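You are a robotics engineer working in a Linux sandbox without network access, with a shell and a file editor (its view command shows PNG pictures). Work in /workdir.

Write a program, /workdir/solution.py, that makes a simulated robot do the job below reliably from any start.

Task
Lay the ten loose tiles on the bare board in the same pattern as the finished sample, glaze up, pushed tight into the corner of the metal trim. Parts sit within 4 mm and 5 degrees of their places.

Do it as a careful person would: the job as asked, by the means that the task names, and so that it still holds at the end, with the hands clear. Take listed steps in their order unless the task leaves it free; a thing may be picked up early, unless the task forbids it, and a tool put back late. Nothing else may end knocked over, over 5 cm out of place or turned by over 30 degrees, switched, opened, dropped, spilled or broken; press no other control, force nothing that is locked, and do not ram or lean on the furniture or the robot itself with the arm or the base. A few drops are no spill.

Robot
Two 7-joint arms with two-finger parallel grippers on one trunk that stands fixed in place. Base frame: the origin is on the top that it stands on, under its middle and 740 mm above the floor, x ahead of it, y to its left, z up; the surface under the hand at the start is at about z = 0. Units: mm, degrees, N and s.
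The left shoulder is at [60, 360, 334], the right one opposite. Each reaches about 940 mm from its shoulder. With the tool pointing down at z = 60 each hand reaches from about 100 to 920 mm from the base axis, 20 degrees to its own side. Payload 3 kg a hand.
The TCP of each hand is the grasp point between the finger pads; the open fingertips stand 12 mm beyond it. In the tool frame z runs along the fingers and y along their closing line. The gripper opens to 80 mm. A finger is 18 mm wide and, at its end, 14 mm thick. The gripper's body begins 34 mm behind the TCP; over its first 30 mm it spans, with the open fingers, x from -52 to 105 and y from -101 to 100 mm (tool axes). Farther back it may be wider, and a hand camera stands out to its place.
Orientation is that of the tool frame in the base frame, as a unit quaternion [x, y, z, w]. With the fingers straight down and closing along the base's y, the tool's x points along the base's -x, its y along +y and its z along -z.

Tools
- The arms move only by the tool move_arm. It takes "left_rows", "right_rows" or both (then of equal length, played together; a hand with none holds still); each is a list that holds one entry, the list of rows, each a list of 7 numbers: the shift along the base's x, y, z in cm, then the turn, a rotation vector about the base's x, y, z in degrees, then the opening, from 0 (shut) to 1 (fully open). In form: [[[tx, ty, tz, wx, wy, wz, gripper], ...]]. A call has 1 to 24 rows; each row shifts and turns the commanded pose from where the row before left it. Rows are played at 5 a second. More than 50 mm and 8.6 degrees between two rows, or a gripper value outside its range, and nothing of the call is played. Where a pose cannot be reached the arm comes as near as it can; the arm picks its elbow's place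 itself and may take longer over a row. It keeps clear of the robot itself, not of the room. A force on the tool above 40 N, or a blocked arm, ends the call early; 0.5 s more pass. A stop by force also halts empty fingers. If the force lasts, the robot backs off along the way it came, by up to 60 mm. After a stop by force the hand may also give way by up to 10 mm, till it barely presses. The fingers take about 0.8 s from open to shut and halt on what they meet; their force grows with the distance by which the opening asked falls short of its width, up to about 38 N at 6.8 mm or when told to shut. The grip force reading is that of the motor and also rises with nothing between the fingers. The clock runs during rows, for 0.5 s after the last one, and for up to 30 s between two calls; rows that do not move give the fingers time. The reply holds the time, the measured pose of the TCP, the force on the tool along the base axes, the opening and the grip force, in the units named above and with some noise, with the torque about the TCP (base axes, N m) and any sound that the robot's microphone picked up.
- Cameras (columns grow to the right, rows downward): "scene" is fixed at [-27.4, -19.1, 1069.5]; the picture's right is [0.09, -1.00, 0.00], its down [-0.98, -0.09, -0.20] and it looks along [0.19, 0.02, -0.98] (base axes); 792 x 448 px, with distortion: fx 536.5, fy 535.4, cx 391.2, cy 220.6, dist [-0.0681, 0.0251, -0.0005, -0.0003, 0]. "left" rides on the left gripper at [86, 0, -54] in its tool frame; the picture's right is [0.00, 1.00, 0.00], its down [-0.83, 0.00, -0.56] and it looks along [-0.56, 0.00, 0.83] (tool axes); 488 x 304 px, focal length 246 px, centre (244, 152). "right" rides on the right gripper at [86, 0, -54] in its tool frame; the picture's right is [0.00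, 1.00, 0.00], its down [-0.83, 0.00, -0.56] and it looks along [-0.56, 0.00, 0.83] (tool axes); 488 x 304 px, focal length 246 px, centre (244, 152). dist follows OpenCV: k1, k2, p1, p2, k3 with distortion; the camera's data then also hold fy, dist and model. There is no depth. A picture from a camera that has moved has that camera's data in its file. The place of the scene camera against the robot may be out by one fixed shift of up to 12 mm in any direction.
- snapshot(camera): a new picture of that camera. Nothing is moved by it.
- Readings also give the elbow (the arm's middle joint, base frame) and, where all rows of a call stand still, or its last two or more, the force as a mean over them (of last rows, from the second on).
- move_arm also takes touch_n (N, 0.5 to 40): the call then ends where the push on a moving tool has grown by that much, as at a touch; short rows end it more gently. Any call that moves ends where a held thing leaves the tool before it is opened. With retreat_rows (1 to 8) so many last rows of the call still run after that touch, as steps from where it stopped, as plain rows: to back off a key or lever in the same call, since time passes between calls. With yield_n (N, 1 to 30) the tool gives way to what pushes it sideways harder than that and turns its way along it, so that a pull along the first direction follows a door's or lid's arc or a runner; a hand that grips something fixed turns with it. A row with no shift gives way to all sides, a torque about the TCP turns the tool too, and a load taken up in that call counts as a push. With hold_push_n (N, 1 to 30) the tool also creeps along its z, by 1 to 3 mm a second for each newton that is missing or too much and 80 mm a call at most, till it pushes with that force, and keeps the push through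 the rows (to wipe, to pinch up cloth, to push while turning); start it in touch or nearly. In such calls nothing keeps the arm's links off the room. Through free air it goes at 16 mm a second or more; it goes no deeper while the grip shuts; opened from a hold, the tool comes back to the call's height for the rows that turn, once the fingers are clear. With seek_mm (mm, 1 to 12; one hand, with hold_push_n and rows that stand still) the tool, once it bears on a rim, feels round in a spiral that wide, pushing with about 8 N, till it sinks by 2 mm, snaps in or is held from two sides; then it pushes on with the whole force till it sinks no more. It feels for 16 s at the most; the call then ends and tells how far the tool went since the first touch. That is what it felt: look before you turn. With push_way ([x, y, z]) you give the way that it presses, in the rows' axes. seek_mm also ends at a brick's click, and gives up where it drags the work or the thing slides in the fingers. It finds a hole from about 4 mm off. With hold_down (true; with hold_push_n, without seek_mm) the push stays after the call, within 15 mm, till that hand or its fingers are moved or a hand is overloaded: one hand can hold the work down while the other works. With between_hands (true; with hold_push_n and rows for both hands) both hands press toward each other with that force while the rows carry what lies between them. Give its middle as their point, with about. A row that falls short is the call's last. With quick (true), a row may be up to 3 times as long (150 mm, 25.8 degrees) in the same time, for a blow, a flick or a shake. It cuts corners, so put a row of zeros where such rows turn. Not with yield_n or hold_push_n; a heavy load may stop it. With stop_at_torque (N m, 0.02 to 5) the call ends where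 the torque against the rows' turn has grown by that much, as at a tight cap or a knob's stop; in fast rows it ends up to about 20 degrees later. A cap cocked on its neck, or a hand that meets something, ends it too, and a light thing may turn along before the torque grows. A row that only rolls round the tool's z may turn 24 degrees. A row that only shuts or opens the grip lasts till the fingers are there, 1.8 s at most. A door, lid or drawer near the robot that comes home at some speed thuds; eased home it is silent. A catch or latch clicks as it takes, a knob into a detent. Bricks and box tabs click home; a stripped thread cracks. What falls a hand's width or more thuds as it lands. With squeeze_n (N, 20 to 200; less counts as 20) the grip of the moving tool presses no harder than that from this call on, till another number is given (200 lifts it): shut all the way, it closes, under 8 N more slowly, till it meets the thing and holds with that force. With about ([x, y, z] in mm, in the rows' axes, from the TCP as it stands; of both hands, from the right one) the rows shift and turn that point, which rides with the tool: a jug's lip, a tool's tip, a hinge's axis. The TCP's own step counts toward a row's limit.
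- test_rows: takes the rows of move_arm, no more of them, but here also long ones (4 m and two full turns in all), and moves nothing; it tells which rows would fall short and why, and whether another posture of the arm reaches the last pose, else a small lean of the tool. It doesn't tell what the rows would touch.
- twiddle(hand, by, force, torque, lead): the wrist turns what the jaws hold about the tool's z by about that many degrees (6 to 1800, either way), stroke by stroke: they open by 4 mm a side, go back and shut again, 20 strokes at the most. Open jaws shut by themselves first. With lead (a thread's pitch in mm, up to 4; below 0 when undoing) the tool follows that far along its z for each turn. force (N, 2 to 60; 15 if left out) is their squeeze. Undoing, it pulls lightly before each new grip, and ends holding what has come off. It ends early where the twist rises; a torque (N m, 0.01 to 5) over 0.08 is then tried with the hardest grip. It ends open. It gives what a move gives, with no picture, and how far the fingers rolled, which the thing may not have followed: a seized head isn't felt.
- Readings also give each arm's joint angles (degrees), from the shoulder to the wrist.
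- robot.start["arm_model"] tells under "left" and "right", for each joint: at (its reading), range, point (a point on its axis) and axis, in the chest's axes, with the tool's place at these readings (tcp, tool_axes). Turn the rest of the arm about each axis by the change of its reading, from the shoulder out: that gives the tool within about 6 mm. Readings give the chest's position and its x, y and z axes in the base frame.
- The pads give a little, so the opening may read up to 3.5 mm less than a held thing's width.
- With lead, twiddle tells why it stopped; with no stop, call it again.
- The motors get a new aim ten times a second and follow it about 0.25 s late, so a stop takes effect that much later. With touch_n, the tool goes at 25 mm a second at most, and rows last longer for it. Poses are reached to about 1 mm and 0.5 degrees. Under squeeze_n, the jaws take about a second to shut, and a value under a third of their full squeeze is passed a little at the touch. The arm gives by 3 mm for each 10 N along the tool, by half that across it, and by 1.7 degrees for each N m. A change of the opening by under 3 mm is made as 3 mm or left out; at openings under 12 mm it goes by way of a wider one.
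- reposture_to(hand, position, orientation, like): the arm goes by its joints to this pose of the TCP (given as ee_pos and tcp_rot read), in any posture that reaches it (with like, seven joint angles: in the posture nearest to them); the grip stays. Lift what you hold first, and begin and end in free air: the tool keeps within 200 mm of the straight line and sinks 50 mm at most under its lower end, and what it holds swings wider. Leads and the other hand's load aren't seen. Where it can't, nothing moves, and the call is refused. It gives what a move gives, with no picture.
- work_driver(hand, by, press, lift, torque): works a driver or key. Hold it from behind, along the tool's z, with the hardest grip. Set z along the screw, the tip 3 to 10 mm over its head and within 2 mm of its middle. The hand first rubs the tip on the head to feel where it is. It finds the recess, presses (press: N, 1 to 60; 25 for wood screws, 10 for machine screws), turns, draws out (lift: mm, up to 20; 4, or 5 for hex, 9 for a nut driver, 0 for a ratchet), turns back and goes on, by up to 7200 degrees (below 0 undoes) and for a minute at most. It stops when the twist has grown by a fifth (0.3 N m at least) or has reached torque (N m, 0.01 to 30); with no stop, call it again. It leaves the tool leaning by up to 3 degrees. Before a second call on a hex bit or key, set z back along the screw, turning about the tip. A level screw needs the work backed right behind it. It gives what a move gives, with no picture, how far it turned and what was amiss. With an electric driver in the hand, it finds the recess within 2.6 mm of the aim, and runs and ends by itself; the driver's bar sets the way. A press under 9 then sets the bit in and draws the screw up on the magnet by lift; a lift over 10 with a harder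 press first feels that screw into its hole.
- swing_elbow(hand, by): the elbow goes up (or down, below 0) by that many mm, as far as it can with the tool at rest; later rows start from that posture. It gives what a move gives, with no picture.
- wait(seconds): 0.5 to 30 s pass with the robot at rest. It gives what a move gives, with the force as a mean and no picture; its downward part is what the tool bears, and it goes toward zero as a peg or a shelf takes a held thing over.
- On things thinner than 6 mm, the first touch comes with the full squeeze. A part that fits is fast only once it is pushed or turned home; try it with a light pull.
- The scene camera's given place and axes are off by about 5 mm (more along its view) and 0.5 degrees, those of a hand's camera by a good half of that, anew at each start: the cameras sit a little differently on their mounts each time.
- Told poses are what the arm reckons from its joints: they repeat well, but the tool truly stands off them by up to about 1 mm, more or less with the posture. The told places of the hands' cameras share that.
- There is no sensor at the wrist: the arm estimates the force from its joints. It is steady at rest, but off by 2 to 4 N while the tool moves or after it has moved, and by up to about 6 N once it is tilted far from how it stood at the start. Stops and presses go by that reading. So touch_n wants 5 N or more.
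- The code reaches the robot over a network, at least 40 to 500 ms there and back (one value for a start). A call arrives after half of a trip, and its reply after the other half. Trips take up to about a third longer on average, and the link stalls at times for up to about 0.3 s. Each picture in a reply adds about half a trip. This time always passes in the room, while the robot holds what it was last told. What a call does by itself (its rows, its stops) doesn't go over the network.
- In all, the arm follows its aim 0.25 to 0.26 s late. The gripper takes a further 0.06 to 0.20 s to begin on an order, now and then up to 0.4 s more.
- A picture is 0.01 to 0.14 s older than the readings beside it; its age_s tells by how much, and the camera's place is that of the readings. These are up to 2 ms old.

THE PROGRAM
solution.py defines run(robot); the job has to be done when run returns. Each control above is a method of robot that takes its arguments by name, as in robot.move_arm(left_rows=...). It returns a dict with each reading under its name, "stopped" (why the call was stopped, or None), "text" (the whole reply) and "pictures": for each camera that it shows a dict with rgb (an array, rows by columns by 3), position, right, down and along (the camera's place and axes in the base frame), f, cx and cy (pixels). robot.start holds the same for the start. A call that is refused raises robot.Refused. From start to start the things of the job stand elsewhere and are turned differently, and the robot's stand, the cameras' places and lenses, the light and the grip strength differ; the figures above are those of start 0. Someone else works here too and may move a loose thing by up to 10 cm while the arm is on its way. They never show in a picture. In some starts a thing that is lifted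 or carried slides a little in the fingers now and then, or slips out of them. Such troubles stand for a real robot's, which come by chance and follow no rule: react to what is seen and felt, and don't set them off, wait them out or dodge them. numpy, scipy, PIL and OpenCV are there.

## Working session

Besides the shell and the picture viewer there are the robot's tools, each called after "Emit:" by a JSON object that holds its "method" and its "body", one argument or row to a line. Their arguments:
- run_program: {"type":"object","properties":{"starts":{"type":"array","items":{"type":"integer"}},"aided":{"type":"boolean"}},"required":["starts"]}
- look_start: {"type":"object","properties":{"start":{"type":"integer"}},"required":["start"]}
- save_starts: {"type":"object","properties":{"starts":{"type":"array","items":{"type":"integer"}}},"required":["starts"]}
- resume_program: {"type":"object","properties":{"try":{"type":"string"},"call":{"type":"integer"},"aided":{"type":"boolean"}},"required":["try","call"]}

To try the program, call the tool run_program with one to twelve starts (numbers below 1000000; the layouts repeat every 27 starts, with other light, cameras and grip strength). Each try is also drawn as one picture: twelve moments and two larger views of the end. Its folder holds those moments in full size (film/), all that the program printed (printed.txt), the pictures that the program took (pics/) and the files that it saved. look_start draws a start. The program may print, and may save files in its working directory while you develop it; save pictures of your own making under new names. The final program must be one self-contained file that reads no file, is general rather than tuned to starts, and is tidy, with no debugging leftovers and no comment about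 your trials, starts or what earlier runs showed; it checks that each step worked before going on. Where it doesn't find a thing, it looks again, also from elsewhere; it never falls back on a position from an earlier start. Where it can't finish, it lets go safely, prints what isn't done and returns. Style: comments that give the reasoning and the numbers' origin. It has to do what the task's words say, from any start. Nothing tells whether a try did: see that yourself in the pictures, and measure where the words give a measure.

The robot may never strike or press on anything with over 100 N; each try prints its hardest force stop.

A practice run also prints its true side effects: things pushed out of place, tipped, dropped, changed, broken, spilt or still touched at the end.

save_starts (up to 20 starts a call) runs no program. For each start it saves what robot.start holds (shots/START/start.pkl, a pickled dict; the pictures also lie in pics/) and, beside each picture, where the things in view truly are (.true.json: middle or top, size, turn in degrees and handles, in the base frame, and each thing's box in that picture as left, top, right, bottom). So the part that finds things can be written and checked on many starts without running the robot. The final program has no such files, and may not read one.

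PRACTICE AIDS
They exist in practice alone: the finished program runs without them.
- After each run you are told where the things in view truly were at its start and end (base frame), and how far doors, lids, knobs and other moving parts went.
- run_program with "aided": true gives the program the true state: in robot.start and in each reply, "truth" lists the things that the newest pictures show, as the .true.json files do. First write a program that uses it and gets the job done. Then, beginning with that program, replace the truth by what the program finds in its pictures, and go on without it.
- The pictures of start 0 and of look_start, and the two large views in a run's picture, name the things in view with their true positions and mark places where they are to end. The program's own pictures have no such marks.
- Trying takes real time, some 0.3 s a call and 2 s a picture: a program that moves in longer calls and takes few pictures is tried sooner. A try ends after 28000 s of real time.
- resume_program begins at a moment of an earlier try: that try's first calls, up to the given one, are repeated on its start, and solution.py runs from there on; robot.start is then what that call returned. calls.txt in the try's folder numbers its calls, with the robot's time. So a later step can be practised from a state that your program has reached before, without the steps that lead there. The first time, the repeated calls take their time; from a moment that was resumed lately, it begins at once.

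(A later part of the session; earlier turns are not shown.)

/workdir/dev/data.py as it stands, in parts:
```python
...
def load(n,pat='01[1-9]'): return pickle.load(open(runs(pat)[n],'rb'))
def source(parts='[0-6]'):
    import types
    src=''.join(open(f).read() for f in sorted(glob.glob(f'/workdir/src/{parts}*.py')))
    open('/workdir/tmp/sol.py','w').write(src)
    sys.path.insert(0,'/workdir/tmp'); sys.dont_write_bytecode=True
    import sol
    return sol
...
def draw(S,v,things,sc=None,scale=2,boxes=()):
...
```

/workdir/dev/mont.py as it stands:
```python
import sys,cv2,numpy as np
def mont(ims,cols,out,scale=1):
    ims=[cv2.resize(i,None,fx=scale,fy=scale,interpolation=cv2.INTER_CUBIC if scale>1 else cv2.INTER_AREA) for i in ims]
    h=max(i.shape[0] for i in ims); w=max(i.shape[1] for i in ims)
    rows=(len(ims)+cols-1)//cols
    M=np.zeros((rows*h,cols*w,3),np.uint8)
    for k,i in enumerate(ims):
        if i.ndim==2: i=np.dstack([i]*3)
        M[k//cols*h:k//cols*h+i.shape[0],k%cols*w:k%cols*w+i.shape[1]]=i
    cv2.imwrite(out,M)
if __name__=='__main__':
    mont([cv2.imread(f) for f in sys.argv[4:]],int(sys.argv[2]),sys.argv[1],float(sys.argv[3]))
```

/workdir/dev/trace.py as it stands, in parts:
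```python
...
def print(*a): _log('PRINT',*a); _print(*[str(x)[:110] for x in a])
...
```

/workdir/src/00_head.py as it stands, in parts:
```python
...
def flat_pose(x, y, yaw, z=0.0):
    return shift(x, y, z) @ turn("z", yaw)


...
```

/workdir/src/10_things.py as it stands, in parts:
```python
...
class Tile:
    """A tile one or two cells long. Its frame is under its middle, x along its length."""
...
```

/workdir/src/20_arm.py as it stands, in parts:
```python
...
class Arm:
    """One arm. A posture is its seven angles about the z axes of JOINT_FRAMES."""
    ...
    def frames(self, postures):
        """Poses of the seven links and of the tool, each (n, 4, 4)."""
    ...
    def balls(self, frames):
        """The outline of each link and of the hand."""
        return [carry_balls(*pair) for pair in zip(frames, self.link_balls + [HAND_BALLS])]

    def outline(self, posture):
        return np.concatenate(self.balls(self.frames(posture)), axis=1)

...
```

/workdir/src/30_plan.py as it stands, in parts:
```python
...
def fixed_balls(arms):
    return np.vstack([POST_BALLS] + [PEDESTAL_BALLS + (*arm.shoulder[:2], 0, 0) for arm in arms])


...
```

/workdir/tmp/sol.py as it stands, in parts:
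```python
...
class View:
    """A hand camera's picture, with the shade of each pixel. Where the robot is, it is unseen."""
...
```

```bash
cd /workdir; cat src/50_move.py src/55_ways.py src/58_look.py dev/trace.py dev/build.sh dev/data.py
```

```text
# ---------------------------------------------------------------------------------------------
# Moving
# ---------------------------------------------------------------------------------------------

class Body:
    """The robot's two arms. One works at a time while the other is parked."""

    def __init__(self, robot, scene):
        self.robot, self.scene = robot, scene
        self.arms = [Arm(name, robot.start) for name in HANDS]
        self.stance = None                  # the one entered last

    def other(self, arm):
        return self.arms[arm is self.arms[0]]

    def spaces(self, without=None, scene=None):
        """Each arm's space once the other arm is parked."""
        return [Space(arm, self.other(arm), self.other(arm).parked, scene or self.scene, without)
                for arm in self.arms]

    def snap(self, arm, picture=None):
        picture = picture or self.robot.snapshot(camera=arm.name)["pictures"][arm.name]
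        other = self.other(arm)
        own = [link[0] for link in arm.balls(arm.frames(arm.posture))[:4]]
        return View(picture, arm, np.vstack([fixed_balls(self.arms), other.outline(other.posture)[0], *own]))

    def call(self, arm, target, tool, **arguments):
        """Runs a motion and raises Trouble unless the hand got to the target."""
        try:
            reply = tool(**arguments)
        except self.robot.Refused as refusal:
            raise Trouble(f"a move was refused: {refusal}") from refusal
        for each in self.arms:
            each.read(reply)
        arm.aim = target
        miss, twist = step_between(arm.pose, target)
        if reply["stopped"] or "out of reach" in reply["text"] or length(miss) > 5 or length(twist) > 3:
            arm.aim = arm.pose              # the controller, too, goes on from where it got
            raise Trouble(reply["stopped"] or f"the {arm.name} hand fell short")

    def glide(self, arm, path, touch=None, test=False):
        """Straight rows through a path of tool poses; a number in the path sets the opening."""
        rows, target, opening = [], arm.aim, arm.opening
        for item in path:
            if np.isscalar(item):
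                opening = float(item)
                rows.append((target, opening, [0.0] * 6))
                continue
            move, spin = step_between(target, item)
            count = int(max(length(move) / 25, length(spin) / 6)) + 1   # well inside a row's limits
            for _ in range(count):
                turned = nudge([0, 0, 0, *spin / count]) @ target
                turned[:3, 3] = target[:3, 3] + move / count
                target = turned
                rows.append((target, opening, [*(move / count / 10).tolist(), *(spin / count).tolist()]))
        for first in range(0, len(rows), 24):
            part = rows[first:first + 24]
            call = {arm.name + "_rows": [[row + [gap / FULL_OPENING] for _, gap, row in part]]}
            if test and "fall short" in self.robot.test_rows(**call)["text"]:
                raise Trouble(f"the {arm.name} hand would fall short")
            if touch:
                call["touch_n"] = touch
            arm.opening = part[-1][1]
            self.call(arm, part[-1][0], self.robot.move_arm, **call)

    def travel(self, stance, load=None, without=None):
        """Through free air into a stance, in postures chosen here rather than by the controller."""
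        arm, other = stance.arm, self.other(stance.arm)
        space = Space(arm, other, other.posture, self.scene, without)
        way = space.route(stance, arm.width, load)
        for _ in range(12):
            if way is None:
                break
            posture = way.pop(0)
            target = arm.tool_at(posture)
            if np.abs(posture - arm.posture).max() > 0.3:
                self.call(arm, target, self.robot.reposture_to, hand=arm.name,
                          position=target[:3, 3].tolist(), like=arm.readings_of(posture),
                          orientation=Rotation.from_matrix(target[:3, :3]).as_quat().tolist())
            if not way:
                return
            # With the upper arm upright, joints 1 and 3 may share their turn otherwise than asked.
            if (np.abs(posture - arm.posture).max() > 3
                    and not space.is_open(arm.posture, way[0], arm.width, load, low=False)):
                way = space.route(stance, arm.width, load)
        raise Trouble(f"no clear way for the {arm.name} arm")

    def park(self, arm):
        if not arm.is_parked():
            self.travel(Stance(arm, [arm.tool_at(arm.parked)], arm.opening,
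                               arm.parked[None], np.zeros(1)))

    def enter(self, stance):
        """Parks the other arm, sets the empty hand's opening and goes to a stance's first pose."""
        self.park(self.other(stance.arm))
        self.stance = stance
        self.travel(stance)
        if abs(stance.arm.width - stance.opening) > 2:
            self.glide(stance.arm, [stance.opening])


# ---------------------------------------------------------------------------------------------
# Ways to grip, set down and push
# ---------------------------------------------------------------------------------------------

TIP_CLEARANCE = 2.0              # fingertips over the surface that a tile lies on
STAND_OFF = 5.0                  # the fingers come down this far from a face that they will push
PICK_OPENINGS = (70.0, 60.0)     # the second one is for a tile with close neighbours
RELEASE_OPENING = 59.0           # 4 mm of air beside each pad
FINGER_ROOM = 22.0               # beside a tile that is let go: that air, the finger, 4 mm more
# (penalty, degrees) of leaning the hand about its closing line, which gets it by tall things.
# Toward its camera's side (below 0) it can't lean far before the camera meets the work.
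LEANS = [(0, 0), (1.2, 15), (1.2, -15), (2.5, 30), (4, 40)]


def fingertip_points(opening):
    """Points along the edges of the last 20 mm of both fingers."""
    ys = np.outer((1, -1), (opening / 2, opening / 2 + FINGER_THICKNESS)).ravel()
    half = FINGER_WIDTH / 2
    profile = ([(x, FINGER_TIP - back) for x in (-half, half) for back in range(21)]
               + [(x, FINGER_TIP) for x in np.arange(1 - half, half)])
    return np.array([(x, y, z) for x, z in profile for y in ys])


def standing_hand(yaw, lean, opening):
    """The tool with its fingertips just over the floor, and their points below a tile's rim."""
    tool = turn("z", yaw) @ turn("y", lean) @ FINGERS_DOWN
    tool[2, 3] = TIP_CLEARANCE - apply(tool, fingertip_points(opening))[:, 2].min()
    points = apply(tool, fingertip_points(opening))
    return tool, points[points[:, 2] <= TILE_RIM]


def grips(tile):
    """(penalty, tool pose in the tile's frame) across its width: best upright and in the middle."""
    found = []
    for penalty, lean in LEANS:
        tool, points = standing_hand(0, lean, 0)
        for offset in (0, 12, -12) if tile.cells == 1 else (0, 18, -18, 36, -36):
            found.append((penalty + abs(offset) / 18, shift(offset - points[:, 0].mean()) @ tool))
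    return found


def alike(tile):
    """The poses in which a tile looks as it does now."""
    return [tile.pose @ turn("z", yaw) for yaw in range(0, 360, tile.symmetry)]


def above(pose, rise=HOVER):
    return shift(z=rise) @ pose


def pick_stance(space, tile, grip):
    """Over a tile, and down round it."""
    options = [(0.5 * index, pose @ grip, opening)
               for pose in alike(tile) for index, opening in enumerate(PICK_OPENINGS)]
    return cheapest(options, lambda tool, opening: space.stance([above(tool), tool], opening))


def put_stance(space, tile, grip):
    """Down with a held tile to where the given one lies, with room to open the fingers."""
    def make(pose):
        tools = [above(pose @ grip, HOVER - pose[2, 3]), pose @ grip]
        return space.stance(tools, RELEASE_OPENING, tile.at(inverse(grip)))

    return cheapest([(0, pose) for pose in alike(tile)], make)


def push_stance(spaces, face, distance, opening=0.0, bound=np.inf):
    """Down beside a face and along the x axis of its frame, which lies at its foot.

    Flat contact keeps the pushed thing from turning, so a finger's corner is the last resort.
    Open fingers have to touch with both tips.
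    """
    def make(space, yaw, lean):
        tool, points = standing_hand(yaw, lean, opening)
        front = points[points[:, 0] > points[:, 0].max() - 0.1].mean(0)
        start, end = (face @ shift(way - front[0], -front[1]) @ tool for way in (-STAND_OFF, distance))
        return space.stance([above(start), start, end, above(end)], opening)

    yaws = (0, 180) if opening else range(0, 360, 30)
    return cheapest([(penalty + (2.5 if yaw % 90 else 0.3 if yaw % 180 else 0) + space.arm.idleness(),
                      space, yaw, lean)
                     for space in spaces for yaw in yaws for penalty, lean in LEANS], make, bound)


def back_face(tile, direction):
    """The frame, for push_stance, at which a tile is pushed through its middle in a direction."""
    way = tile.pose[:3, :2].T @ direction
    middle = flat_pose(*tile.pose[:2, 3], np.degrees(np.arctan2(direction[1], direction[0])), tile.pose[2, 3])
    askew = FINGER_THICKNESS * np.abs(way).min() / np.abs(way).max()    # one finger touches first
    return middle @ shift(-np.min(tile.half / (np.abs(way) + 1e-9)) - askew)


def landings(place):
    """(penalty, gaps) by which a tile may be set down short of its place, along the board's axes.

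    Its middle has to be well on the board, or it would tip over the edge.
    """
    gaps = [pair for wide in (FINGER_ROOM, 40, 60, 90) for narrow in (5, FINGER_ROOM, 40, 60)
            for pair in ((wide, narrow), (narrow, wide))]
    return [((sum(pair) - FINGER_ROOM - 5) / 25, np.array(pair)) for pair in sorted(set(gaps))
            if (place.pose[:2, 3] + pair).max() < BOARD_INSIDE - 12]


# ---------------------------------------------------------------------------------------------
# Looking
# ---------------------------------------------------------------------------------------------

class Eyes:
    """Takes the hand cameras to where they see well, and keeps the scene up to date."""

    def __init__(self, body):
        self.body, self.scene = body, body.scene
        self.places = None                  # the pattern: tiles in the board's frame, in order
        self.surveys = 0

    def look(self, point, distance, options):
        """A view of a point by the best of the (penalty, arm, heading, slant) options, or None."""
        spaces = {space.arm: space for space in self.body.spaces()}

        def make(arm, heading, slant):
            # The fingers hide the foot of the picture, so the point is put 8 degrees above its middle.
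            camera = (shift(*point) @ turn("z", heading) @ turn("y", 180 - slant) @ shift(z=-distance)
                      @ turn("y", -8) @ turn("z", 90))
            return spaces[arm].stance([camera @ inverse(arm.mount)], FULL_OPENING)

        stance = cheapest(options, make, 8)
        if stance is None:
            return None
        stance.opening = stance.arm.width
        try:
            self.body.enter(stance)
        except Trouble:
            stance.arm.letdowns.append(stance.tools[0])
            return None
        return self.body.snap(stance.arm)

    def look_round(self, point, arms=None, headings=(-90, 0, 90, 180)):
        """Close views from several sides: from 300 mm the board fills the picture."""
        views = [self.look(point, 300, [
            (arm.idleness() + abs(aside) / 40 + abs(slant - 10) / 25, arm, heading + aside, slant)
            for arm in arms or self.body.arms for aside in (0, -30, 30) for slant in (10, -5, 25, -20)])
            for heading in headings]
        return [view for view in views if view]

    def survey(self):
        """Two rows of views from 600 mm over each arm's half of the table, each time from elsewhere."""
        aside, heading = [(0, 0), (110, 40), (-60, -40)][self.surveys % 3]
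        self.surveys += 1
        stations = [(270, y) for y in (750, 520, 290, 60)] + [(500, y) for y in (0, 230, 460, 690)]
        views = [self.look((x, arm.side * (y + aside), 0), 600,
                           [(abs(by) / 30, arm, heading + by, 0) for by in (0, -30, 30, -90, 90)])
                 for arm in sorted(self.body.arms, key=Arm.idleness) for x, y in stations]
        if not any(views):
            raise Trouble("no view of the table could be taken")
        return [view for view in views if view]

    def missing(self):
        have = [tile.colour for tile in self.scene.loose + self.scene.laid]
        need = [place.colour for place in self.places]
        return [colour for colour in TILE_CELLS for _ in range(need.count(colour) - have.count(colour))]

    def get_to_know(self):
        """Finds all things, reads the pattern and calibrates both cameras."""
        scene, body = self.scene, self.body
        scene.board, scene.loose, scene.clutter = None, [], None
        views = self.survey()
        scene.easel = find_easel(views)
        self.places = read_pattern(views, scene.easel)
        scene.table = Plan(views, 0, scene.solids()).table()
        scene.board = find_board(views, scene)
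        find_tiles(views, scene, self.missing())
        scene.clutter = find_clutter(views, scene, fixed_balls(body.arms))
        # Seen from four sides, the board tells how a camera is turned; the pads tell where it is.
        for arm in sorted(body.arms, key=Arm.idleness):
            close = self.look_round((scene.board.pose @ BOARD_MIDDLE)[:3, 3], [arm])
            fit(close + [view for view in views if view.arm is arm], scene.low_things(), scene.solids,
                (8, 4), arms=[arm])
        scene.easel = find_easel(views)

    def take_stock(self, point):
        """Checks the things round a point, and searches all the table for any that has gone."""
        for gather in (lambda: self.look_round(point), self.survey, self.survey):
            views = gather()
            if views and self.check_board(views) and self.check_tiles(views):
                return
        raise Trouble("not found: " + (", ".join(f"a {colour} tile" for colour in self.missing()) or "the board"))

    def in_sight(self, views, thing, solids):
        points = apply(thing.pose, thing.edges().mean(1))
        return sum((view.shades_at(points, solids) != SHADE["unseen"]).mean() > 0.7 for view in views) > 1

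    def check_board(self, views):
        scene = self.scene
        work, solids = Work(scene.board, scene.laid), scene.solids([scene.board] + scene.laid)
        if self.in_sight(views, work, solids):
            if fit(views, [work], lambda: solids)[0] < 0.6:
                try:
                    middle = find_board(views, scene).pose @ BOARD_MIDDLE
                except Trouble:
                    return False
                turned = yaw_of(middle) - yaw_of(work.pose)
                work.pose = middle @ turn("z", wrap(turned, 90) - turned) @ inverse(BOARD_MIDDLE)
                fit(views, [work], lambda: solids)
            scene.move_board(work.pose)
        return True

    def check_tiles(self, views):
        scene = self.scene
        for tile in list(scene.loose):
            if self.in_sight(views, tile, scene.solids([tile])) and fit(views, [tile], scene.solids)[0] < 0.7:
                scene.loose.remove(tile)
        if self.missing():
            find_tiles(views, scene, self.missing())
        return not self.missing()

    def correction(self, view, thing, solids, least):
        """How a way that was planned on the scene has to be moved to suit a close view."""
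        believed = thing.pose
        found = fit([view], [thing], lambda: solids, (6, 2))[0]
        change = thing.pose @ inverse(believed)
        if found < least or apart(change @ view.tool, view.tool) > 7:
            raise Trouble(f"the {thing} isn't where it was")
        return change

    def board_correction(self, view, held=None):
        scene = self.scene
        solids = scene.solids([scene.board] + scene.laid) + (held.boxes() if held else [])
        return self.correction(view, Work(scene.board, scene.laid), solids, 0.5)

    def inspect(self, tiles, count=1):
        """Measures the board and these tiles on it in the same pictures."""
        scene = self.scene
        heading = yaw_of(self.body.stance.arm.pose @ inverse(FINGERS_DOWN))
        views = []
        for by in (0, 90, -90, 180):
            if len(views) < count:
                views += self.look_round((scene.board.pose @ BOARD_MIDDLE)[:3, 3], headings=[heading + by])
        work = Work(scene.board, [tile for tile in scene.laid if tile not in tiles])
        solids = scene.solids([scene.board] + [tile for tile in scene.laid if tile not in tiles])
        if not views or fit(views, [work], lambda: solids, (12, 4))[0] < 0.6:
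            raise Trouble("the board isn't where it was")
        scene.move_board(work.pose)
        for tile in tiles:
            if fit(views, [tile], scene.solids, (6, 5))[0] < 0.6:
                raise Trouble(f"the {tile} isn't where it should be")


# ---- development trace
import pickle as _pk, time as _tm, functools as _ft
_LOG=open('log.txt','w'); _VIEWS=[]; _T={'t':0,'calls':0,'truth':None,'cpu':0}
np.set_printoptions(precision=1,suppress=True,linewidth=200)
def _log(*a): _LOG.write(f"[{_T['calls']} {_T['t']:.0f}s] "+' '.join(map(str,a))+'\n'); _LOG.flush()
def _p(P): return np.round([*P[:3,3],yaw_of(P),tilt_of(P)],1)
def _st(s): return s and f"{s.arm.name[0]}{_p(s.tools[-1]@inverse(FINGERS_DOWN))}c{s.cost:.1f}"
def _wrap(cls,name,fmt):
    f=getattr(cls,name)
    def g(*a,**k):
        t=_tm.process_time(); r=f(*a,**k); s=fmt(r,*a,**k)
        if s is not None: _log(name,s,'(%.0fs)'%(_tm.process_time()-t) if _tm.process_time()-t>2 else '')
        return r
    setattr(cls,name,g)
_tr=lambda r,*a,**k: f"{r.tile} {_st(r.pick)} -> {_st(r.put)} grip {r.grip[0,3]:.0f} cost {r.cost:.1f}" if r else 'None'
_wrap(Planner,'fetch',_tr); _wrap(Planner,'aside',_tr); _wrap(Planner,'dislodge',lambda r,s,t:f"{t} {_st(r)}")
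_wrap(Planner,'working_spot',lambda r,*a: str(r and ([_p(p@BOARD_MIDDLE)[[0,1,3]] for p in r.poses],round(r.cost,1))))
_wrap(Job,'stroke',lambda r,s,st,c:f"{_st(st)} F {_T.get('push')}")
_wrap(Eyes,'correction',lambda r,s,v,t,*a:f"{t} {(r@v.tool-v.tool)[:2,3]} {yaw_of(r):.1f} q{_T['q']}")
_wrap(Eyes,'get_to_know',lambda r,s:f"easel {_p(s.scene.easel.pose)} board {_p(s.scene.board.pose@BOARD_MIDDLE)} missing {s.missing()} clutter {[(p[:2,3].round().tolist(),(2*h).round().tolist()) for p,h in s.scene.clutter]}")
_wrap(Eyes,'take_stock',lambda r,s,p:f"board {_p(s.scene.board.pose@BOARD_MIDDLE)} "+' '.join(t.colour[0]+str(_p(t.pose).round().astype(int)) for t in s.scene.loose))
_wrap(Eyes,'inspect',lambda r,s,tiles,*a:f"board {_p(s.scene.board.pose@BOARD_MIDDLE)[[0,1,3]]} q{_T['q']} "+' '.join(str(np.r_[_T['job'].misfit(t,s.places[s.scene.laid.index(t) if t in s.scene.laid else len(s.scene.laid)])]) for t in tiles))
_fit=fit
def fit(views,things,*a,**k):
    before=[t.pose for t in things]; r=_fit(views,things,*a,**k); _T['q']=np.round(r,2).tolist()
    if len(a)>2 and len(views)==1: _log('in hand',np.r_[step_between(np.eye(4),inverse(before[0])@things[0].pose)],_T['q'])
    return r
_snap=Body.snap
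def _snap2(s,arm,picture=None):
    r=None if picture else s.robot.snapshot(camera=arm.name); picture=picture or r['pictures'][arm.name]
    sc=s.scene
    _VIEWS.append(dict(tag=str(_T['calls']),hand=arm.name,pic=dict(picture),Q={x.name:x.posture for x in s.arms},pose=arm.pose,width=arm.width,mount=arm.mount,truth=r and r.get('truth'),
        scene=dict(board=sc.board and sc.board.pose,easel=sc.easel and sc.easel.pose,loose=[(t.colour,t.pose) for t in sc.loose],laid=[(t.colour,t.pose) for t in sc.laid],table=sc.table,clutter=sc.clutter)))
    return _snap(s,arm,picture)
Body.snap=_snap2
class _R:
    def __init__(s,r): s.r=r; s.start=r.start; s.Refused=r.Refused
    def __getattr__(s,n):
        def f(**k):
            _T['calls']+=1; r=getattr(s.r,n)(**k); _T['t']=r.get('time_s',_T['t'])
            h=k.get('hand') or ('left' if 'left_rows' in k else 'right')
            if k.get('touch_n')==FIRMLY: _T['push']=np.round(np.subtract(r[h+'_wrist_force'],_T['f']),1)
            if h+'_wrist_force' in r: _T['f']=r[h+'_wrist_force']
            if r.get('stopped') or 'fall short' in r['text'] or 'out of reach' in r['text'] or 'thud' in r['text']: _log(n,'|',' '.join(l for l in r['text'].split('\n') if not l.startswith(('left_','right_','chest','time_s')))[:260])
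            return r
        return f
_print=print
def print(*a): _log('PRINT',*a); _print(*[str(x)[:110] for x in a])
_init=Job.__init__
def _init2(s,r): _init(s,r); _T['job']=s
Job.__init__=_init2
MOST_TROUBLES=8
_run=run
def run(robot):
    t=_tm.time()
    try: _run(_R(robot))
    finally:
        _log('real %.0f cpu %.0f'%(_tm.time()-t,_tm.process_time()))
        _pk.dump(dict(start={k:v for k,v in robot.start.items() if k!='pictures'},log=_VIEWS,things=robot.start.get('truth') or []),open('data.pkl','wb'))
#!/bin/sh
cd /workdir; cat src/[0-9]*.py dev/trace.py > solution.py; python3 -m pyflakes solution.py 2>/dev/null | head; python3 -c "compile(open('solution.py').read(),'s','exec')"
import pickle,glob,re,sys
sys.path.insert(0,'/workdir/dev')
def runs(pat='01[123]'):
    return {int(re.search(r'start(\d+)',f).group(1)):f for f in sorted(glob.glob(f'/workdir/runs/{pat}_start*/data.pkl'))}
def load(n,pat='01[1-9]'): return pickle.load(open(runs(pat)[n],'rb'))
def source(parts='[0-6]'):
    import types
    src=''.join(open(f).read() for f in sorted(glob.glob(f'/workdir/src/{parts}*.py')))
    open('/workdir/tmp/sol.py','w').write(src)
    sys.path.insert(0,'/workdir/tmp'); sys.dont_write_bytecode=True
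    import sol
    return sol
def setup(S,n,pat='01[1-9]'):
    """arms, views and a true scene"""
    import numpy as np
    d=load(n,pat); d['start']['pictures']={}
    for h in S.HANDS:
        T=S.shift(*d['start'][h+'_ee_pos']); T[:3,:3]=S.Rotation.from_quat(d['start'][h+'_tcp_rot']).as_matrix(); T=T@S.shift(86,0,-54.8)@S.turn('y',-34.22)@S.turn('z',90)
        d['start']['pictures'][h]=dict(position=T[:3,3],right=T[:3,0],down=T[:3,1],along=T[:3,2])
    arms={h:S.Arm(h,d['start']) for h in S.HANDS}; views=[]
    fixed=np.vstack([S.POST_BALLS]+[S.PEDESTAL_BALLS+(*a.shoulder[:2],0,0) for a in arms.values()])
    first=[next(l for l in d['log'] if l['hand']==h) for h in S.HANDS]
    for k,l in enumerate(first+d['log']):
        a=arms[l['hand']]; a.pose=l['pose']; a.width=l['width']; o=arms['left' if l['hand']=='right' else 'right']
        own=np.concatenate(a.balls(a.frames(l['Q'][a.name]))[:4],1)[0]
        v=S.View(l['pic'],a,np.vstack([fixed,own,o.outline(l['Q'][o.name])[0]])); v.tag=l['tag']; v.truth=l['truth']
        if k<2: S.fit([v],[],list,(12,2),arms=[a])
        else: views.append(v)
    sc=S.Scene(); sc.clutter=[]
    for t in d['things']:
        P=S.flat_pose(*t['centre'][:2],t['yaw'])
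        if 'board' in t['name']: sc.board=S.Board(P@S.turn('z',-90)@S.inverse(S.BOARD_MIDDLE))
        elif 'sample' in t['name']: sc.easel=S.Easel(P@S.turn('z',90))
        elif 'tile' in t['name'] and len(sc.loose)<10: sc.loose.append(S.Tile(t['name'].split()[0],P))
    return d,arms,views,sc
def draw(S,v,things,sc=None,scale=2,boxes=()):
    import cv2,numpy as np,itertools
    im=cv2.resize(np.ascontiguousarray(v.rgb[:,:,::-1]).astype(np.uint8),None,fx=scale,fy=scale,interpolation=cv2.INTER_CUBIC)
    def line(a,b,c): cv2.line(im,tuple(np.clip((a+.5)*scale*16-8,-1e6,1e6).astype(int)),tuple(np.clip((b+.5)*scale*16-8,-1e6,1e6).astype(int)),c,1,cv2.LINE_AA,4)
    for t in things:
        s=S.Scan(v,t,sc.solids() if sc else [],(1,1))
        for a,b in s.ends: line(a*.75+b*.25,a*.25+b*.75,(0,0,255))
    for pose,half in boxes:
        C=np.array(list(itertools.product((-1,1),repeat=3))); U=v.project(S.apply(pose,C*half))
        for i,j in itertools.combinations(range(8),2):
            if abs(C[i]-C[j]).sum()==2: line(U[i],U[j],(255,255,0))
    return im
def calibrated(S,n):
    d,arms,views,sc=setup(S,n); E,P=pickle.load(open('/workdir/tmp/cal.pkl','rb'))[n]
    for a,e in zip(arms.values(),E): a.mount=e
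    for t,p in zip(sc.low_things(),P): t.true=t.pose; t.pose=p
    return d,arms,views,sc
```

```bash
cd /workdir; cat src/60_job.py
```

```text
# ---------------------------------------------------------------------------------------------
# The job
# ---------------------------------------------------------------------------------------------

GENTLY = 10.0                    # N that end a descent; the force reading is off by up to 4
FIRMLY = 25.0                    # N that end a push; the fully tiled board slides at half that
# A push goes this far past a tile's place. The arm gives by about as much before the loose board
# begins to slide, so the tile ends tight and the board stays.
OVERSHOOT = 1.8
SNUG = 1.0                       # mm and degrees: three times the error of measuring a laid tile
EASY = 3.5                       # the cost up to which a stance needs at most a slight lean
STRIDE = 90.0                    # the board is slid this far at most between two looks
MOST_TROUBLES = 25


class Transfer:
    """How one arm takes a tile to a goal, which is the same tile at another pose."""

    def __init__(self, tile, goal, grip, pick, put):
        self.tile, self.goal, self.grip, self.pick, self.put = tile, goal, grip, pick, put
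        self.cost = pick.cost + put.cost


class Shift:
    """A way to slide the board, as the poses after each of its legs."""

    def __init__(self, poses, cost):
        self.poses, self.cost = poses, cost


class Planner:
    """Chooses arms, grips and spots. It moves nothing."""

    def __init__(self, body):
        self.body, self.scene = body, body.scene

    def picks(self, tile):
        """(cost, space, grip, stance) for each way to pick a tile up."""
        found = [(penalty + space.arm.idleness(), space, grip, pick_stance(space, tile, grip))
                 for space in self.body.spaces(tile) for penalty, grip in grips(tile)]
        return [each for each in found if each[-1]]

    @staticmethod
    def transfer(tile, picks, goal):
        def make(space, grip, pick):
            put = put_stance(space, goal, grip)
            return put and Transfer(tile, goal, grip, pick, put)

        return cheapest(picks, make)

    def push(self, scene, tile, place, axis, overshoot=OVERSHOOT, bound=np.inf):
        """The stance that pushes a tile along one axis of the board until it is level with its place."""
        direction = -scene.board.pose[:3, axis]
        face = back_face(tile, direction)
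        home = back_face(place.at(scene.board.pose @ place.pose), direction)
        distance = (home - face)[:3, 3] @ direction + overshoot
        return push_stance(self.body.spaces(tile, scene), face, distance, bound=bound)

    def pushing_cost(self, scene, place, gaps, bound=np.inf):
        cost, gaps = 0, gaps.copy()
        for axis in np.argsort(-gaps):
            stance = self.push(scene, place.at(scene.board.pose @ shift(*gaps) @ place.pose), place, axis,
                               bound=bound)
            if stance is None:
                return np.inf
            cost, gaps[axis] = max(cost, stance.cost), 0
        return cost

    def fetch(self, tiles, place):
        """The best way to bring one of these tiles to where it can be pushed to its place."""
        scene = self.scene
        picks = {tile: self.picks(tile) for tile in tiles}

        def make(tile, gaps):
            goal = place.at(scene.board.pose @ shift(*gaps) @ place.pose)
            transfer = self.transfer(tile, picks[tile], goal)
            if transfer:
                later = copy.copy(scene)
                later.loose = [other for other in scene.loose if other is not tile]
                transfer.cost += self.pushing_cost(later, place, gaps)
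            return transfer

        return cheapest([(penalty, tile, gaps) for tile in tiles if picks[tile]
                         for penalty, gaps in landings(place)], make)

    def is_free(self, tile, room, without, reserved=()):
        """Whether a tile could lie there, with so much room to all else."""
        scene, balls = self.scene, tile.balls()
        return (scene.inside_table(tile.pose[:3, 3]) > 70
                and box_gaps(balls, scene.low_boxes(without) + scene.tall_boxes() + list(reserved)).min() > room
                and ball_gaps(balls[None], fixed_balls(self.body.arms)[None])[0] > room)

    def aside(self, tile, reserved=()):
        """A way to take a tile to a free spot, best one that both arms can pick from with ease."""
        picks, spaces = self.picks(tile), self.body.spaces(tile)
        best_grip = grips(tile)[0][1]

        def make(goal):
            if not self.is_free(goal, FINGER_ROOM + 5, tile, reserved):
                return None
            again = [pick_stance(space, goal, best_grip) for space in spaces]
            costs = [min(stance.cost, EASY) if stance else EASY for stance in again]
            transfer = self.transfer(tile, picks, goal) if min(costs) < 1.5 else None
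            if transfer:
                transfer.cost += sum(costs)
            return transfer

        spots = [flat_pose(x, y, yaw) for x in range(220, 640, 60) for y in range(-720, 721, 60) for yaw in (0, 90)]
        options = [(apart(spot, tile.pose) / 150, tile.at(spot)) for spot in spots if apart(spot, tile.pose) > 60]
        floor = min([penalty + pick.cost for penalty, _, _, pick in picks], default=0)

        def relative(goal):
            transfer = make(goal)
            if transfer:
                transfer.cost -= floor
            return transfer

        return cheapest(options, relative) if picks else None

    def dislodge(self, tile):
        """A push that takes a tile from where no grip fits to where one does: (stance, pose after)."""
        spaces = self.body.spaces(tile)

        def make(direction, distance):
            way = [tile.at(shift(*direction * part) @ tile.pose) for part in np.arange(distance, 10, -20)]
            if not all(self.is_free(each, -1, tile) for each in way):
                return None
            pick = cheapest([(penalty, space, grip) for space in spaces for penalty, grip in grips(tile)],
                            lambda space, grip: pick_stance(space, way[0], grip), 2 * EASY)
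            stance = pick and push_stance(spaces, back_face(tile, direction), distance)
            if stance:
                stance.cost += pick.cost
                stance.after = way[0].pose
            return stance

        return cheapest([(distance / 50, sign * tile.pose[:3, axis], distance)
                         for axis in (0, 1) for sign in (1, -1) for distance in (30, 55, 80, 110)], make)

    def board_push(self, scene, axis, distance, bound=np.inf):
        """A stance that slides the board along one of its axes with two spread fingers.

        They push on the middle of its outer edge or, while it is bare, on the trim from within.
        """
        way = scene.board.pose @ BOARD_MIDDLE @ turn("z", 90 * axis + 180 * (distance < 0))
        inner = BOARD_MIDDLE[0, 3]
        faces = [(0, way @ shift(-inner - TRIM_WIDTH, 0, BOARD_TOP * (distance > 0)))]
        if distance < 0 and not scene.laid:
            faces.append((0, way @ shift(inner, 0, BOARD_TOP)))
        spaces = self.body.spaces(scene.board, scene)
        return cheapest(faces, lambda face: push_stance(spaces, face, abs(distance), FULL_OPENING, bound))

    def can_slide(self, start, end, laid):
        """Whether the board can be slid along one leg, with the loose tiles out of the way."""
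        move = (inverse(start) @ end)[:3, 3]
        axis, strides = np.abs(move).argmax(), int(np.ceil(length(move) / STRIDE))
        return all(self.board_push(self.scene.supposing(start @ shift(*move * done / strides), laid, []),
                                   axis, move[axis] / strides, 1.5 * EASY) for done in range(strides))

    @staticmethod
    def track(poses, margin):
        """Boxes round what the board sweeps on its way through these poses."""
        boxes = []
        for start, end in zip(poses, poses[1:]):
            move = (inverse(start) @ end)[:2, 3]
            boxes.append(box(start, (*np.minimum(move, 0) - TRIM_WIDTH, 0),
                             (*np.maximum(move, 0) + BOARD_INSIDE, TRIM_TOP), margin))
        return boxes

    def in_the_way(self, poses):
        return [tile for tile in self.scene.loose if box_gaps(tile.balls(), self.track(poses, 12)).min() < 0]

    def laying_cost(self, board, places):
        """How hard the hardest place is with the board at a pose; infinite unless all are easy."""
        worst, bound = 0, EASY + 0.8
        for count in reversed(range(len(places))):
            scene, place = self.scene.supposing(board, places[:count], []), places[count]
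            spaces = self.body.spaces(scene=scene)

            def make(gaps, scene=scene, place=place, spaces=spaces):
                pushing = self.pushing_cost(scene, place, gaps, bound)
                goal = place.at(board @ shift(*gaps) @ place.pose)
                put = np.isfinite(pushing) and cheapest(
                    [(penalty, space, grip) for space in spaces for penalty, grip in grips(goal)],
                    lambda space, grip: put_stance(space, goal, grip), bound)
                return Shift([], max(pushing, put.cost)) if put else None

            best = cheapest([each for each in landings(place) if each[0] < 1], make, bound)
            if best is None:
                return np.inf
            worst = max(worst, best.cost)
        return worst

    def working_spot(self, places):
        """Where to slide the board so that the hands get at all places, and how; None if nowhere.

        It lies at times so close to an arm's foot or the post that no hand fits in between.
        """
        scene, home = self.scene, self.scene.board.pose
        rim = as_balls(pieces(np.array([(0, 0), (1, 0), (1, 1), (0, 1), (0, 0)]) * (BOARD_INSIDE + TRIM_WIDTH)
                              - TRIM_WIDTH, BOARD_TOP, 20)[:, 0])

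        def room(pose):
            balls = carry_balls(pose[None], rim)
            return np.array([ball_gaps(balls, fixed_balls(self.body.arms)[None])[0],
                             box_gaps(balls, scene.tall_boxes()).min(), min(map(scene.inside_table, balls[0]))])

        needed = np.minimum(room(home) - 1, 10)

        def make(poses):
            legs = list(zip(poses, poses[1:]))
            if any((room(pose) < needed).any() for leg in legs for pose in np.linspace(*leg, 10)):
                return None
            cost = self.laying_cost(poses[-1], places)
            # A leg of 25 mm or less needn't be undone: the board then still lies where it lay.
            possible = np.isfinite(cost) and all(
                self.can_slide(a, b, []) and (apart(a, b) <= 25 or self.can_slide(b, a, places)) for a, b in legs)
            return Shift(poses, cost) if possible else None

        options = [(0, [home])]
        distances = [sign * each for each in (24, 50, 80, 120, 160, 200, 250, 300) for sign in (1, -1)]
        ways = [[shift(*np.roll((a, 0), axis))] for a in distances for axis in (0, 1)]
        ways += [[shift(*np.roll((a, 0), axis)), shift(*np.roll((a, b), axis))]
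                 for a in distances for b in distances for axis in (0, 1)]
        for way in ways:
            poses = [home] + [home @ each for each in way]
            effort = 1 + 0.3 * len(way) + np.abs(way[-1][:2, 3]).sum() / 150 + 0.6 * len(self.in_the_way(poses))
            options.append((effort, poses))
        return cheapest(options, make)


class Job:
    def __init__(self, robot):
        self.scene = Scene()
        self.body = Body(robot, self.scene)
        self.eyes, self.planner = Eyes(self.body), Planner(self.body)
        self.carrying = None                # the transfer that is under way
        self.outward = self.homeward = None  # poses that the board is yet to be slid through
        self.checked = False

    # ----- handling a tile

    def pick_up(self, transfer):
        body, scene, tile, arm = self.body, self.scene, transfer.tile, transfer.pick.arm
        body.enter(transfer.pick)
        change = self.eyes.correction(body.snap(arm), tile.at(tile.pose), scene.solids([tile]), 0.6)
        over, at = (change @ tool for tool in transfer.pick.tools)
        body.glide(arm, [above(at, HOVER / 2), at], touch=GENTLY, test=True)
        body.glide(arm, [0])
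        if abs(arm.width - 2 * tile.half[1] + 1) > 3:
            raise Trouble(f"the fingers didn't close on the {tile}")
        scene.loose.remove(tile)
        self.carrying = transfer
        body.glide(arm, [over])
        self.check_hold()

    def check_hold(self):
        if self.carrying.pick.arm.width < PITCH - 8:
            raise Trouble(f"the {self.carrying.tile} slipped out of the fingers")

    def put_down(self, stance):
        """Sets the carried tile down as planned, allowing for how it sits in the fingers by now."""
        body, scene, arm, grip = self.body, self.scene, stance.arm, self.carrying.grip
        body.stance = stance
        body.travel(stance, self.carrying.tile.at(inverse(grip)))
        self.check_hold()
        view = body.snap(arm)
        tile = self.carrying.tile.at(arm.pose @ inverse(grip))
        if fit([view], [tile], list, (6, 2), FREE)[0] < 0.5:
            raise Trouble(f"the {tile} has slid in the fingers")
        goal = stance.tools[-1] @ inverse(grip)
        if goal[2, 3] > BOARD_TOP / 2:
            goal = self.eyes.board_correction(view, tile) @ goal
        at = goal @ inverse(tile.pose) @ arm.pose
        body.glide(arm, [above(at, TILE_HEIGHT + 8), at], touch=GENTLY, test=True)
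        self.check_hold()
        body.glide(arm, [RELEASE_OPENING])
        self.carrying, tile.pose = None, stance.tools[-1] @ inverse(grip)
        scene.loose.append(tile)
        body.glide(arm, [above(at, HOVER - goal[2, 3])])

    def carry(self, transfer):
        self.pick_up(transfer)
        self.put_down(transfer.put)

    def stroke(self, stance, correction):
        """Down, along and up again, moved as a look from above tells."""
        body, arm = self.body, stance.arm
        body.enter(stance)
        change = correction(body.snap(arm))
        _, start, end, _ = (change @ tool for tool in stance.tools)
        body.glide(arm, [above(start, HOVER / 2), start], touch=GENTLY, test=True)
        body.glide(arm, [end], touch=FIRMLY, test=True)
        clear = shift(*(start - end)[:3, 3] * STAND_OFF / apart(start, end)) @ end
        body.glide(arm, [clear, clear, above(clear)])

    def clear_away(self, tile, reserved=()):
        """Takes a tile to a free spot, or pushes it out of a tight one. Tells whether it could."""
        transfer = self.planner.aside(tile, reserved)
        if transfer:
            self.carry(transfer)
            return True
        stance = self.planner.dislodge(tile)
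        if stance:
            solids = self.scene.solids([tile])
            self.stroke(stance, lambda view: self.eyes.correction(view, tile.at(tile.pose), solids, 0.6))
            tile.pose = stance.after
            self.eyes.take_stock(tile.pose[:3, 3])
        return bool(stance)

    # ----- laying

    def misfit(self, tile, place):
        """A tile's gaps to its place along the board's axes, and its twist."""
        pose = inverse(self.scene.board.pose) @ tile.pose
        return (pose - place.pose)[:2, 3], wrap(yaw_of(pose) - yaw_of(place.pose), tile.symmetry)

    def can_be_pushed(self, tile, place):
        gaps, twist = self.misfit(tile, place)
        return (tile.colour == place.colour and gaps.min() > -3 and abs(twist) < 25
                and abs(tile.pose[2, 3] - BOARD_TOP) < 2 and tilt_of(tile.pose) < 3)

    def push(self, tile, place, axis, overshoot):
        stance = self.planner.push(self.scene, tile, place, axis, overshoot)
        if stance is None:
            raise Trouble(f"no hand gets behind the {tile}")
        self.stroke(stance, self.eyes.board_correction)
        gaps = self.misfit(tile, place)[0] * (np.arange(2) != axis)
        tile.pose = self.scene.board.pose @ shift(*gaps) @ place.pose

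    def push_home(self, tile, place):
        """Pushes from both open sides, the long way first, until the tile is seen to lie tight."""
        for attempt in range(4):
            gaps, twist = self.misfit(tile, place)
            for axis in np.argsort(-gaps):
                if gaps[axis] > SNUG / 2 or abs(twist) > SNUG:
                    self.push(tile, place, axis, OVERSHOOT + 0.7 * attempt)
            self.eyes.inspect([tile], 1 + (attempt > 0))
            gaps, twist = self.misfit(tile, place)
            if max(*np.abs(gaps), abs(twist) / 1.5) < SNUG * (1 + attempt / 2):
                self.scene.loose.remove(tile)
                self.scene.laid.append(tile)
                return
        raise Trouble(f"the {tile} doesn't go home")

    def lay_next(self):
        """One step toward filling the next place."""
        place, strays = self.eyes.places[len(self.scene.laid)], self.scene.strays()
        if len(strays) == 1 and self.can_be_pushed(strays[0], place):
            self.push_home(strays[0], place)
            return
        tiles = strays or [tile for tile in self.scene.loose if tile.colour == place.colour]
        transfer = len(strays) < 2 and self.planner.fetch(
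            [tile for tile in tiles if tile.colour == place.colour], place)
        if transfer:
            self.carry(transfer)
            return
        # Either a neighbour of the board keeps the fingers out, or the tile needs a fresh grip.
        near = box(self.scene.board.pose @ shift(*place.pose[:2, 3]), (-30, -30, 0), (110, 110, TRIM_TOP))
        neighbours = [tile for tile in self.scene.loose if box_gaps(tile.balls(), [near]).min() < 0]
        if not any(self.clear_away(tile, [near]) for tile in strays or neighbours + tiles):
            raise Trouble(f"no hand can bring a {place} to its place")

    # ----- the board

    def slide_board(self, goal):
        """One stride toward a pose. Tells whether there was one to make."""
        scene = self.scene
        move = (inverse(scene.board.pose @ BOARD_MIDDLE) @ goal @ BOARD_MIDDLE)[:2, 3]
        for axis in np.argsort(-np.abs(move)):
            distance = move[axis] / max(1, np.ceil(abs(move[axis]) / (STRIDE + 5)))
            stance = abs(distance) > 12 and self.planner.board_push(scene, axis, distance)
            if stance:
                self.stroke(stance, self.eyes.board_correction)
                scene.move_board(scene.board.pose @ shift(*np.roll((distance, 0), axis)))
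                self.eyes.inspect([])
                return True
        return False

    def make_room(self):
        way = [self.scene.board.pose] + self.outward
        tiles = self.planner.in_the_way(way)
        if tiles:
            reserved = self.planner.track(self.homeward[::-1] + self.outward[-1:], 40)
            if not any(self.clear_away(tile, reserved) for tile in tiles):
                raise Trouble(f"the {tiles[0]} can't be taken out of the board's way")
        elif not self.slide_board(self.outward[0]):
            self.outward.pop(0)

    def check_all(self):
        """Measures every tile, and pushes once more on each row that has a gap."""
        laid, places = self.scene.laid, self.eyes.places
        self.eyes.inspect(laid, 3)
        pushes = set()
        for tile, place in zip(laid, places):
            gaps, twist = self.misfit(tile, place)
            for axis in np.flatnonzero((gaps > 2 * SNUG) | (abs(twist) > 3 * SNUG)):
                in_line = [index for index, other in enumerate(places) if np.ptp(np.sign(
                    other.corners()[:, 1 - axis] - place.pose[1 - axis, 3] + 5))]
                pushes.add((max(in_line), axis))
        for index, axis in pushes:
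            self.push(laid[index], places[index], axis, OVERSHOOT + 1)
        if pushes:
            raise Trouble("a laid tile had come loose")
        self.checked = True

    # ----- the whole

    def step(self):
        """Does the next thing that is due."""
        scene, places = self.scene, self.eyes.places
        if self.outward is None:
            self.eyes.get_to_know()
            spot = self.planner.working_spot(self.eyes.places)
            poses = spot.poses if spot else [scene.board.pose]
            self.outward, self.homeward = poses[1:], poses[-2::-1] or poses
        elif self.eyes.missing():
            self.eyes.take_stock((scene.board.pose @ BOARD_MIDDLE)[:3, 3])
        elif self.outward:
            self.make_room()
        elif len(scene.laid) < len(places):
            self.lay_next()
        elif self.homeward:
            if not self.slide_board(self.homeward[0]):
                self.homeward.pop(0)
        else:
            self.check_all()

    def free_hand(self):
        """Puts back what the working hand holds, or failing that lowers it, and lifts the hand."""
        body, arm = self.body, self.body.stance.arm

        def lift():
            if arm.pose[2, 3] < HOVER + FINGER_TIP:
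                body.glide(arm, [above(arm.pose, HOVER + FINGER_TIP + 3 - arm.pose[2, 3])])

        if self.carrying and arm.width > PITCH - 8:
            with contextlib.suppress(Trouble):
                lift()
                space = body.spaces()[body.arms.index(arm)]
                stance = put_stance(space, self.carrying.tile, self.carrying.grip)
                if stance:
                    self.put_down(stance)
        if self.carrying and arm.width > PITCH - 8:
            with contextlib.suppress(Trouble):
                body.glide(arm, [above(arm.pose, self.carrying.grip[2, 3] - arm.pose[2, 3])], touch=GENTLY)
        self.carrying = None
        if arm.width > arm.opening + 5:
            body.glide(arm, [min(arm.width + 9, FULL_OPENING)])
        lift()

    def begin(self):
        for arm in self.body.arms:
            view = self.body.snap(arm, self.body.robot.start["pictures"][arm.name])
            fit([view], [], list, (12, 2), arms=[arm])
            # A hand may start right beside the easel; straight up is the one way known to be free.
            with contextlib.suppress(Trouble):
                self.body.glide(arm, [above(arm.pose, TALLEST + 80 - arm.pose[2, 3])])

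    def work(self):
        troubles, shaken = 0, False
        while not self.checked and troubles < MOST_TROUBLES:
            try:
                if shaken and self.outward is not None:
                    point = self.body.stance.arm.pose[:3, 3] * (1, 1, 0)
                    self.free_hand()
                    self.eyes.take_stock(point)
                shaken = False
                self.step()
            except Trouble as trouble:
                print(f"Looking again: {trouble}.")
                troubles, shaken = troubles + 1, True
                if self.body.stance:
                    self.body.stance.arm.letdowns.append(self.body.stance.tools[0])

    def finish(self):
        with contextlib.suppress(Trouble):
            if self.body.stance:
                self.free_hand()
            for arm in self.body.arms:
                self.body.park(arm)
        if self.checked:
            print("Done: all tiles lie tight in the sample's pattern.")
        else:
            print(f"Not done: {len(self.scene.laid)} tiles are laid.")


def run(robot):
    job = Job(robot)
    try:
        job.begin()
        job.work()
    finally:
        job.finish()
```

```bash
cd /workdir; sed -n 62,78p runs/014_start147/calls.txt | cut -c1-420; echo; sed -n 250,258p runs/014_start147/calls.txt | cut -c1-420; sed -n 284,292p runs/014_start147/calls.txt | cut -c1-420
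```

```text
62 120.8 s reposture_to
63 124.1 s reposture_to
64 125.3 s move_arm
65 125.5 s snapshot
66 125.8 s test_rows
67 128.3 s move_arm
68 130.2 s move_arm
69 131.5 s move_arm
70 135.2 s reposture_to
71 135.4 s snapshot
72 135.8 s test_rows
73 138.2 s move_arm
74 139.4 s move_arm
75 143.0 s reposture_to
76 143.2 s snapshot
77 143.6 s test_rows
78 146.3 s move_arm

250 420.1 s move_arm
251 423.9 s reposture_to
252 424.1 s snapshot
253 424.5 s test_rows
254 426.5 s move_arm
255 428.1 s move_arm
256 429.2 s move_arm
257 432.2 s reposture_to
258 433.7 s move_arm
284 468.1 s move_arm
285 469.6 s reposture_to
286 469.9 s snapshot
287 470.2 s test_rows
288 472.6 s move_arm
289 473.7 s move_arm
290 475.4 s reposture_to
291 475.6 s snapshot
292 475.9 s test_rows
```

```bash
cd /workdir; cat > tmp/a1.py <<'E'
import sys; sys.path.insert(0,'dev')
from data import *
import numpy as np
d=load(147,'014')
for l in d['log']:
    if l['tag'] in ('64','65','70','71','76','252','259','273','286','291'):
        print(l['tag'],l['pose'][:3,3].round(1),l['width'])
        for t in l['truth'] or []:
            if 'board' in t['name'] or ('tile' in t['name'] and 8<t['centre'][2]<70 and 'sample' not in t['name']): print('   ',{k:v for k,v in t.items() if k not in('box','handles')})
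E
python3 tmp/a1.py
```

```text
65 [294.2 244.8  58.2] 69.9
    {'name': 'bare backer board', 'centre': [291.0, -106.0, 12.0], 'size': [226.0, 226.0, 24.0], 'yaw': -94.0, 'tilt': 0, 'foot_top_z': [0.0, 24.0]}
71 [367.4 -54.4  58.8] 50.4
    {'name': 'bare backer board', 'centre': [291.0, -106.0, 12.0], 'size': [226.0, 226.0, 24.0], 'yaw': -94.0, 'tilt': 0, 'foot_top_z': [0.0, 24.0]}
    {'name': 'yellow square tile', 'centre': [367.0, -54.0, 50.0], 'size': [51.0, 51.0, 12.0], 'yaw': 176.0, 'tilt': 0, 'foot_top_z': [44.0, 57.0]}
76 [293.8 245.3  58.7] 50.4
    {'name': 'bare backer board', 'centre': [291.0, -106.0, 12.0], 'size': [226.0, 226.0, 24.0], 'yaw': -94.0, 'tilt': 0, 'foot_top_z': [0.0, 24.0]}
    {'name': 'yellow square tile', 'centre': [294.0, 246.0, 50.0], 'size': [51.0, 51.0, 12.0], 'yaw': 81.0, 'tilt': 1, 'foot_top_z': [44.0, 57.0]}
252 [380.6 -54.3  59. ] 50.4
    {'name': 'bare backer board', 'centre': [291.0, -106.0, 12.0], 'size': [226.0, 226.0, 24.0], 'yaw': -94.0, 'tilt': 0, 'foot_top_z': [0.0, 24.0]}
    {'name': 'yellow square tile', 'centre': [369.0, -53.0, 51.0], 'size': [51.0, 51.0, 12.0], 'yaw': 176.0, 'tilt': 0, 'foot_top_z': [45.0, 57.0]}
259 [366.7 -93.2  70.6] 0.0
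    {'name': 'bare backer board', 'centre': [291.0, -106.0, 12.0], 'size': [226.0, 226.0, 24.0], 'yaw': -94.0, 'tilt': 0, 'foot_top_z': [0.0, 24.0]}
    {'name': 'yellow square tile', 'centre': [371.0, -54.0, 19.0], 'size': [51.0, 51.0, 12.0], 'yaw': 177.0, 'tilt': 0, 'foot_top_z': [13.0, 25.0]}
273 [ 306.  -111.2  215. ] 0.0
    {'name': 'bare backer board', 'centre': [291.0, -106.0, 12.0], 'size': [226.0, 226.0, 24.0], 'yaw': -94.0, 'tilt': 0, 'foot_top_z': [0.0, 24.0]}
    {'name': 'yellow square tile', 'centre': [376.0, -32.0, 19.0], 'size': [51.0, 51.0, 12.0], 'yaw': 176.0, 'tilt': 0, 'foot_top_z': [13.0, 25.0]}
286 [291.3 -48.8  59.2] 50.5
    {'name': 'bare backer board', 'centre': [291.0, -106.0, 12.0], 'size': [226.0, 226.0, 24.0], 'yaw': -94.0, 'tilt': 0, 'foot_top_z': [0.0, 24.0]}
    {'name': 'white oblong tile', 'centre': [292.0, -49.0, 51.0], 'size': [103.0, 51.0, 12.0], 'yaw': -4.0, 'tilt': 0, 'foot_top_z': [45.0, 57.0]}
    {'name': 'yellow square tile', 'centre': [376.0, -32.0, 19.0], 'size': [51.0, 51.0, 12.0], 'yaw': 176.0, 'tilt': 0, 'foot_top_z': [13.0, 25.0]}
291 [352.1  66.7  58.4] 50.5
    {'name': 'bare backer board', 'centre': [291.0, -106.0, 12.0], 'size': [226.0, 226.0, 24.0], 'yaw': -94.0, 'tilt': 0, 'foot_top_z': [0.0, 24.0]}
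    {'name': 'white oblong tile', 'centre': [353.0, 66.0, 51.0], 'size': [103.0, 51.0, 12.0], 'yaw': -11.0, 'tilt': 0, 'foot_top_z': [44.0, 57.0]}
    {'name': 'yellow square tile', 'centre': [376.0, -32.0, 19.0], 'size': [51.0, 51.0, 12.0], 'yaw': 176.0, 'tilt': 0, 'foot_top_z': [13.0, 25.0]}
```

```bash
cd /workdir; cat > tmp/a2.py <<'E'
import sys; sys.path.insert(0,'dev')
from data import *
from mont import mont
import numpy as np
S=source()
d=load(147,'014')
def mkview(S,d,l,arms=None):
    d['start'].setdefault('pictures',{h:dict(position=[0,0,0],right=[1,0,0],down=[0,1,0],along=[0,0,1]) for h in S.HANDS})
    arms=d.setdefault('arms',{h:S.Arm(h,d['start']) for h in S.HANDS})
    a=arms[l['hand']]; a.pose=l['pose']; a.width=l['width']; a.mount=l['mount']; o=arms['left' if l['hand']=='right' else 'right']
    own=np.concatenate(a.balls(a.frames(l['Q'][a.name]))[:4],1)[0]
    return S.View(l['pic'],a,np.vstack([S.fixed_balls(list(arms.values())),own,o.outline(l['Q'][o.name])[0]]))
ims=[]
for l in d['log']:
    if l['tag'] in ('71','76','109','224','286','291'):
        v=mkview(S,d,l)
        t=[t for t in l['truth'] if 'tile' in t['name'] and 40<t['centre'][2]<70][0]
        T=S.Tile(t['name'].split()[0],S.flat_pose(*t['centre'][:2],t['yaw'],t['centre'][2]-6))
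        ims.append(draw(S,v,[T],scale=2))
import cv2
cv2.imwrite('tmp/o.png',cv2.resize(np.vstack([np.hstack(ims[i:i+2]) for i in (0,2,4)]),None,fx=.75,fy=.75,interpolation=cv2.INTER_AREA))
E
python3 tmp/a2.py
```

```text
(no output)
```

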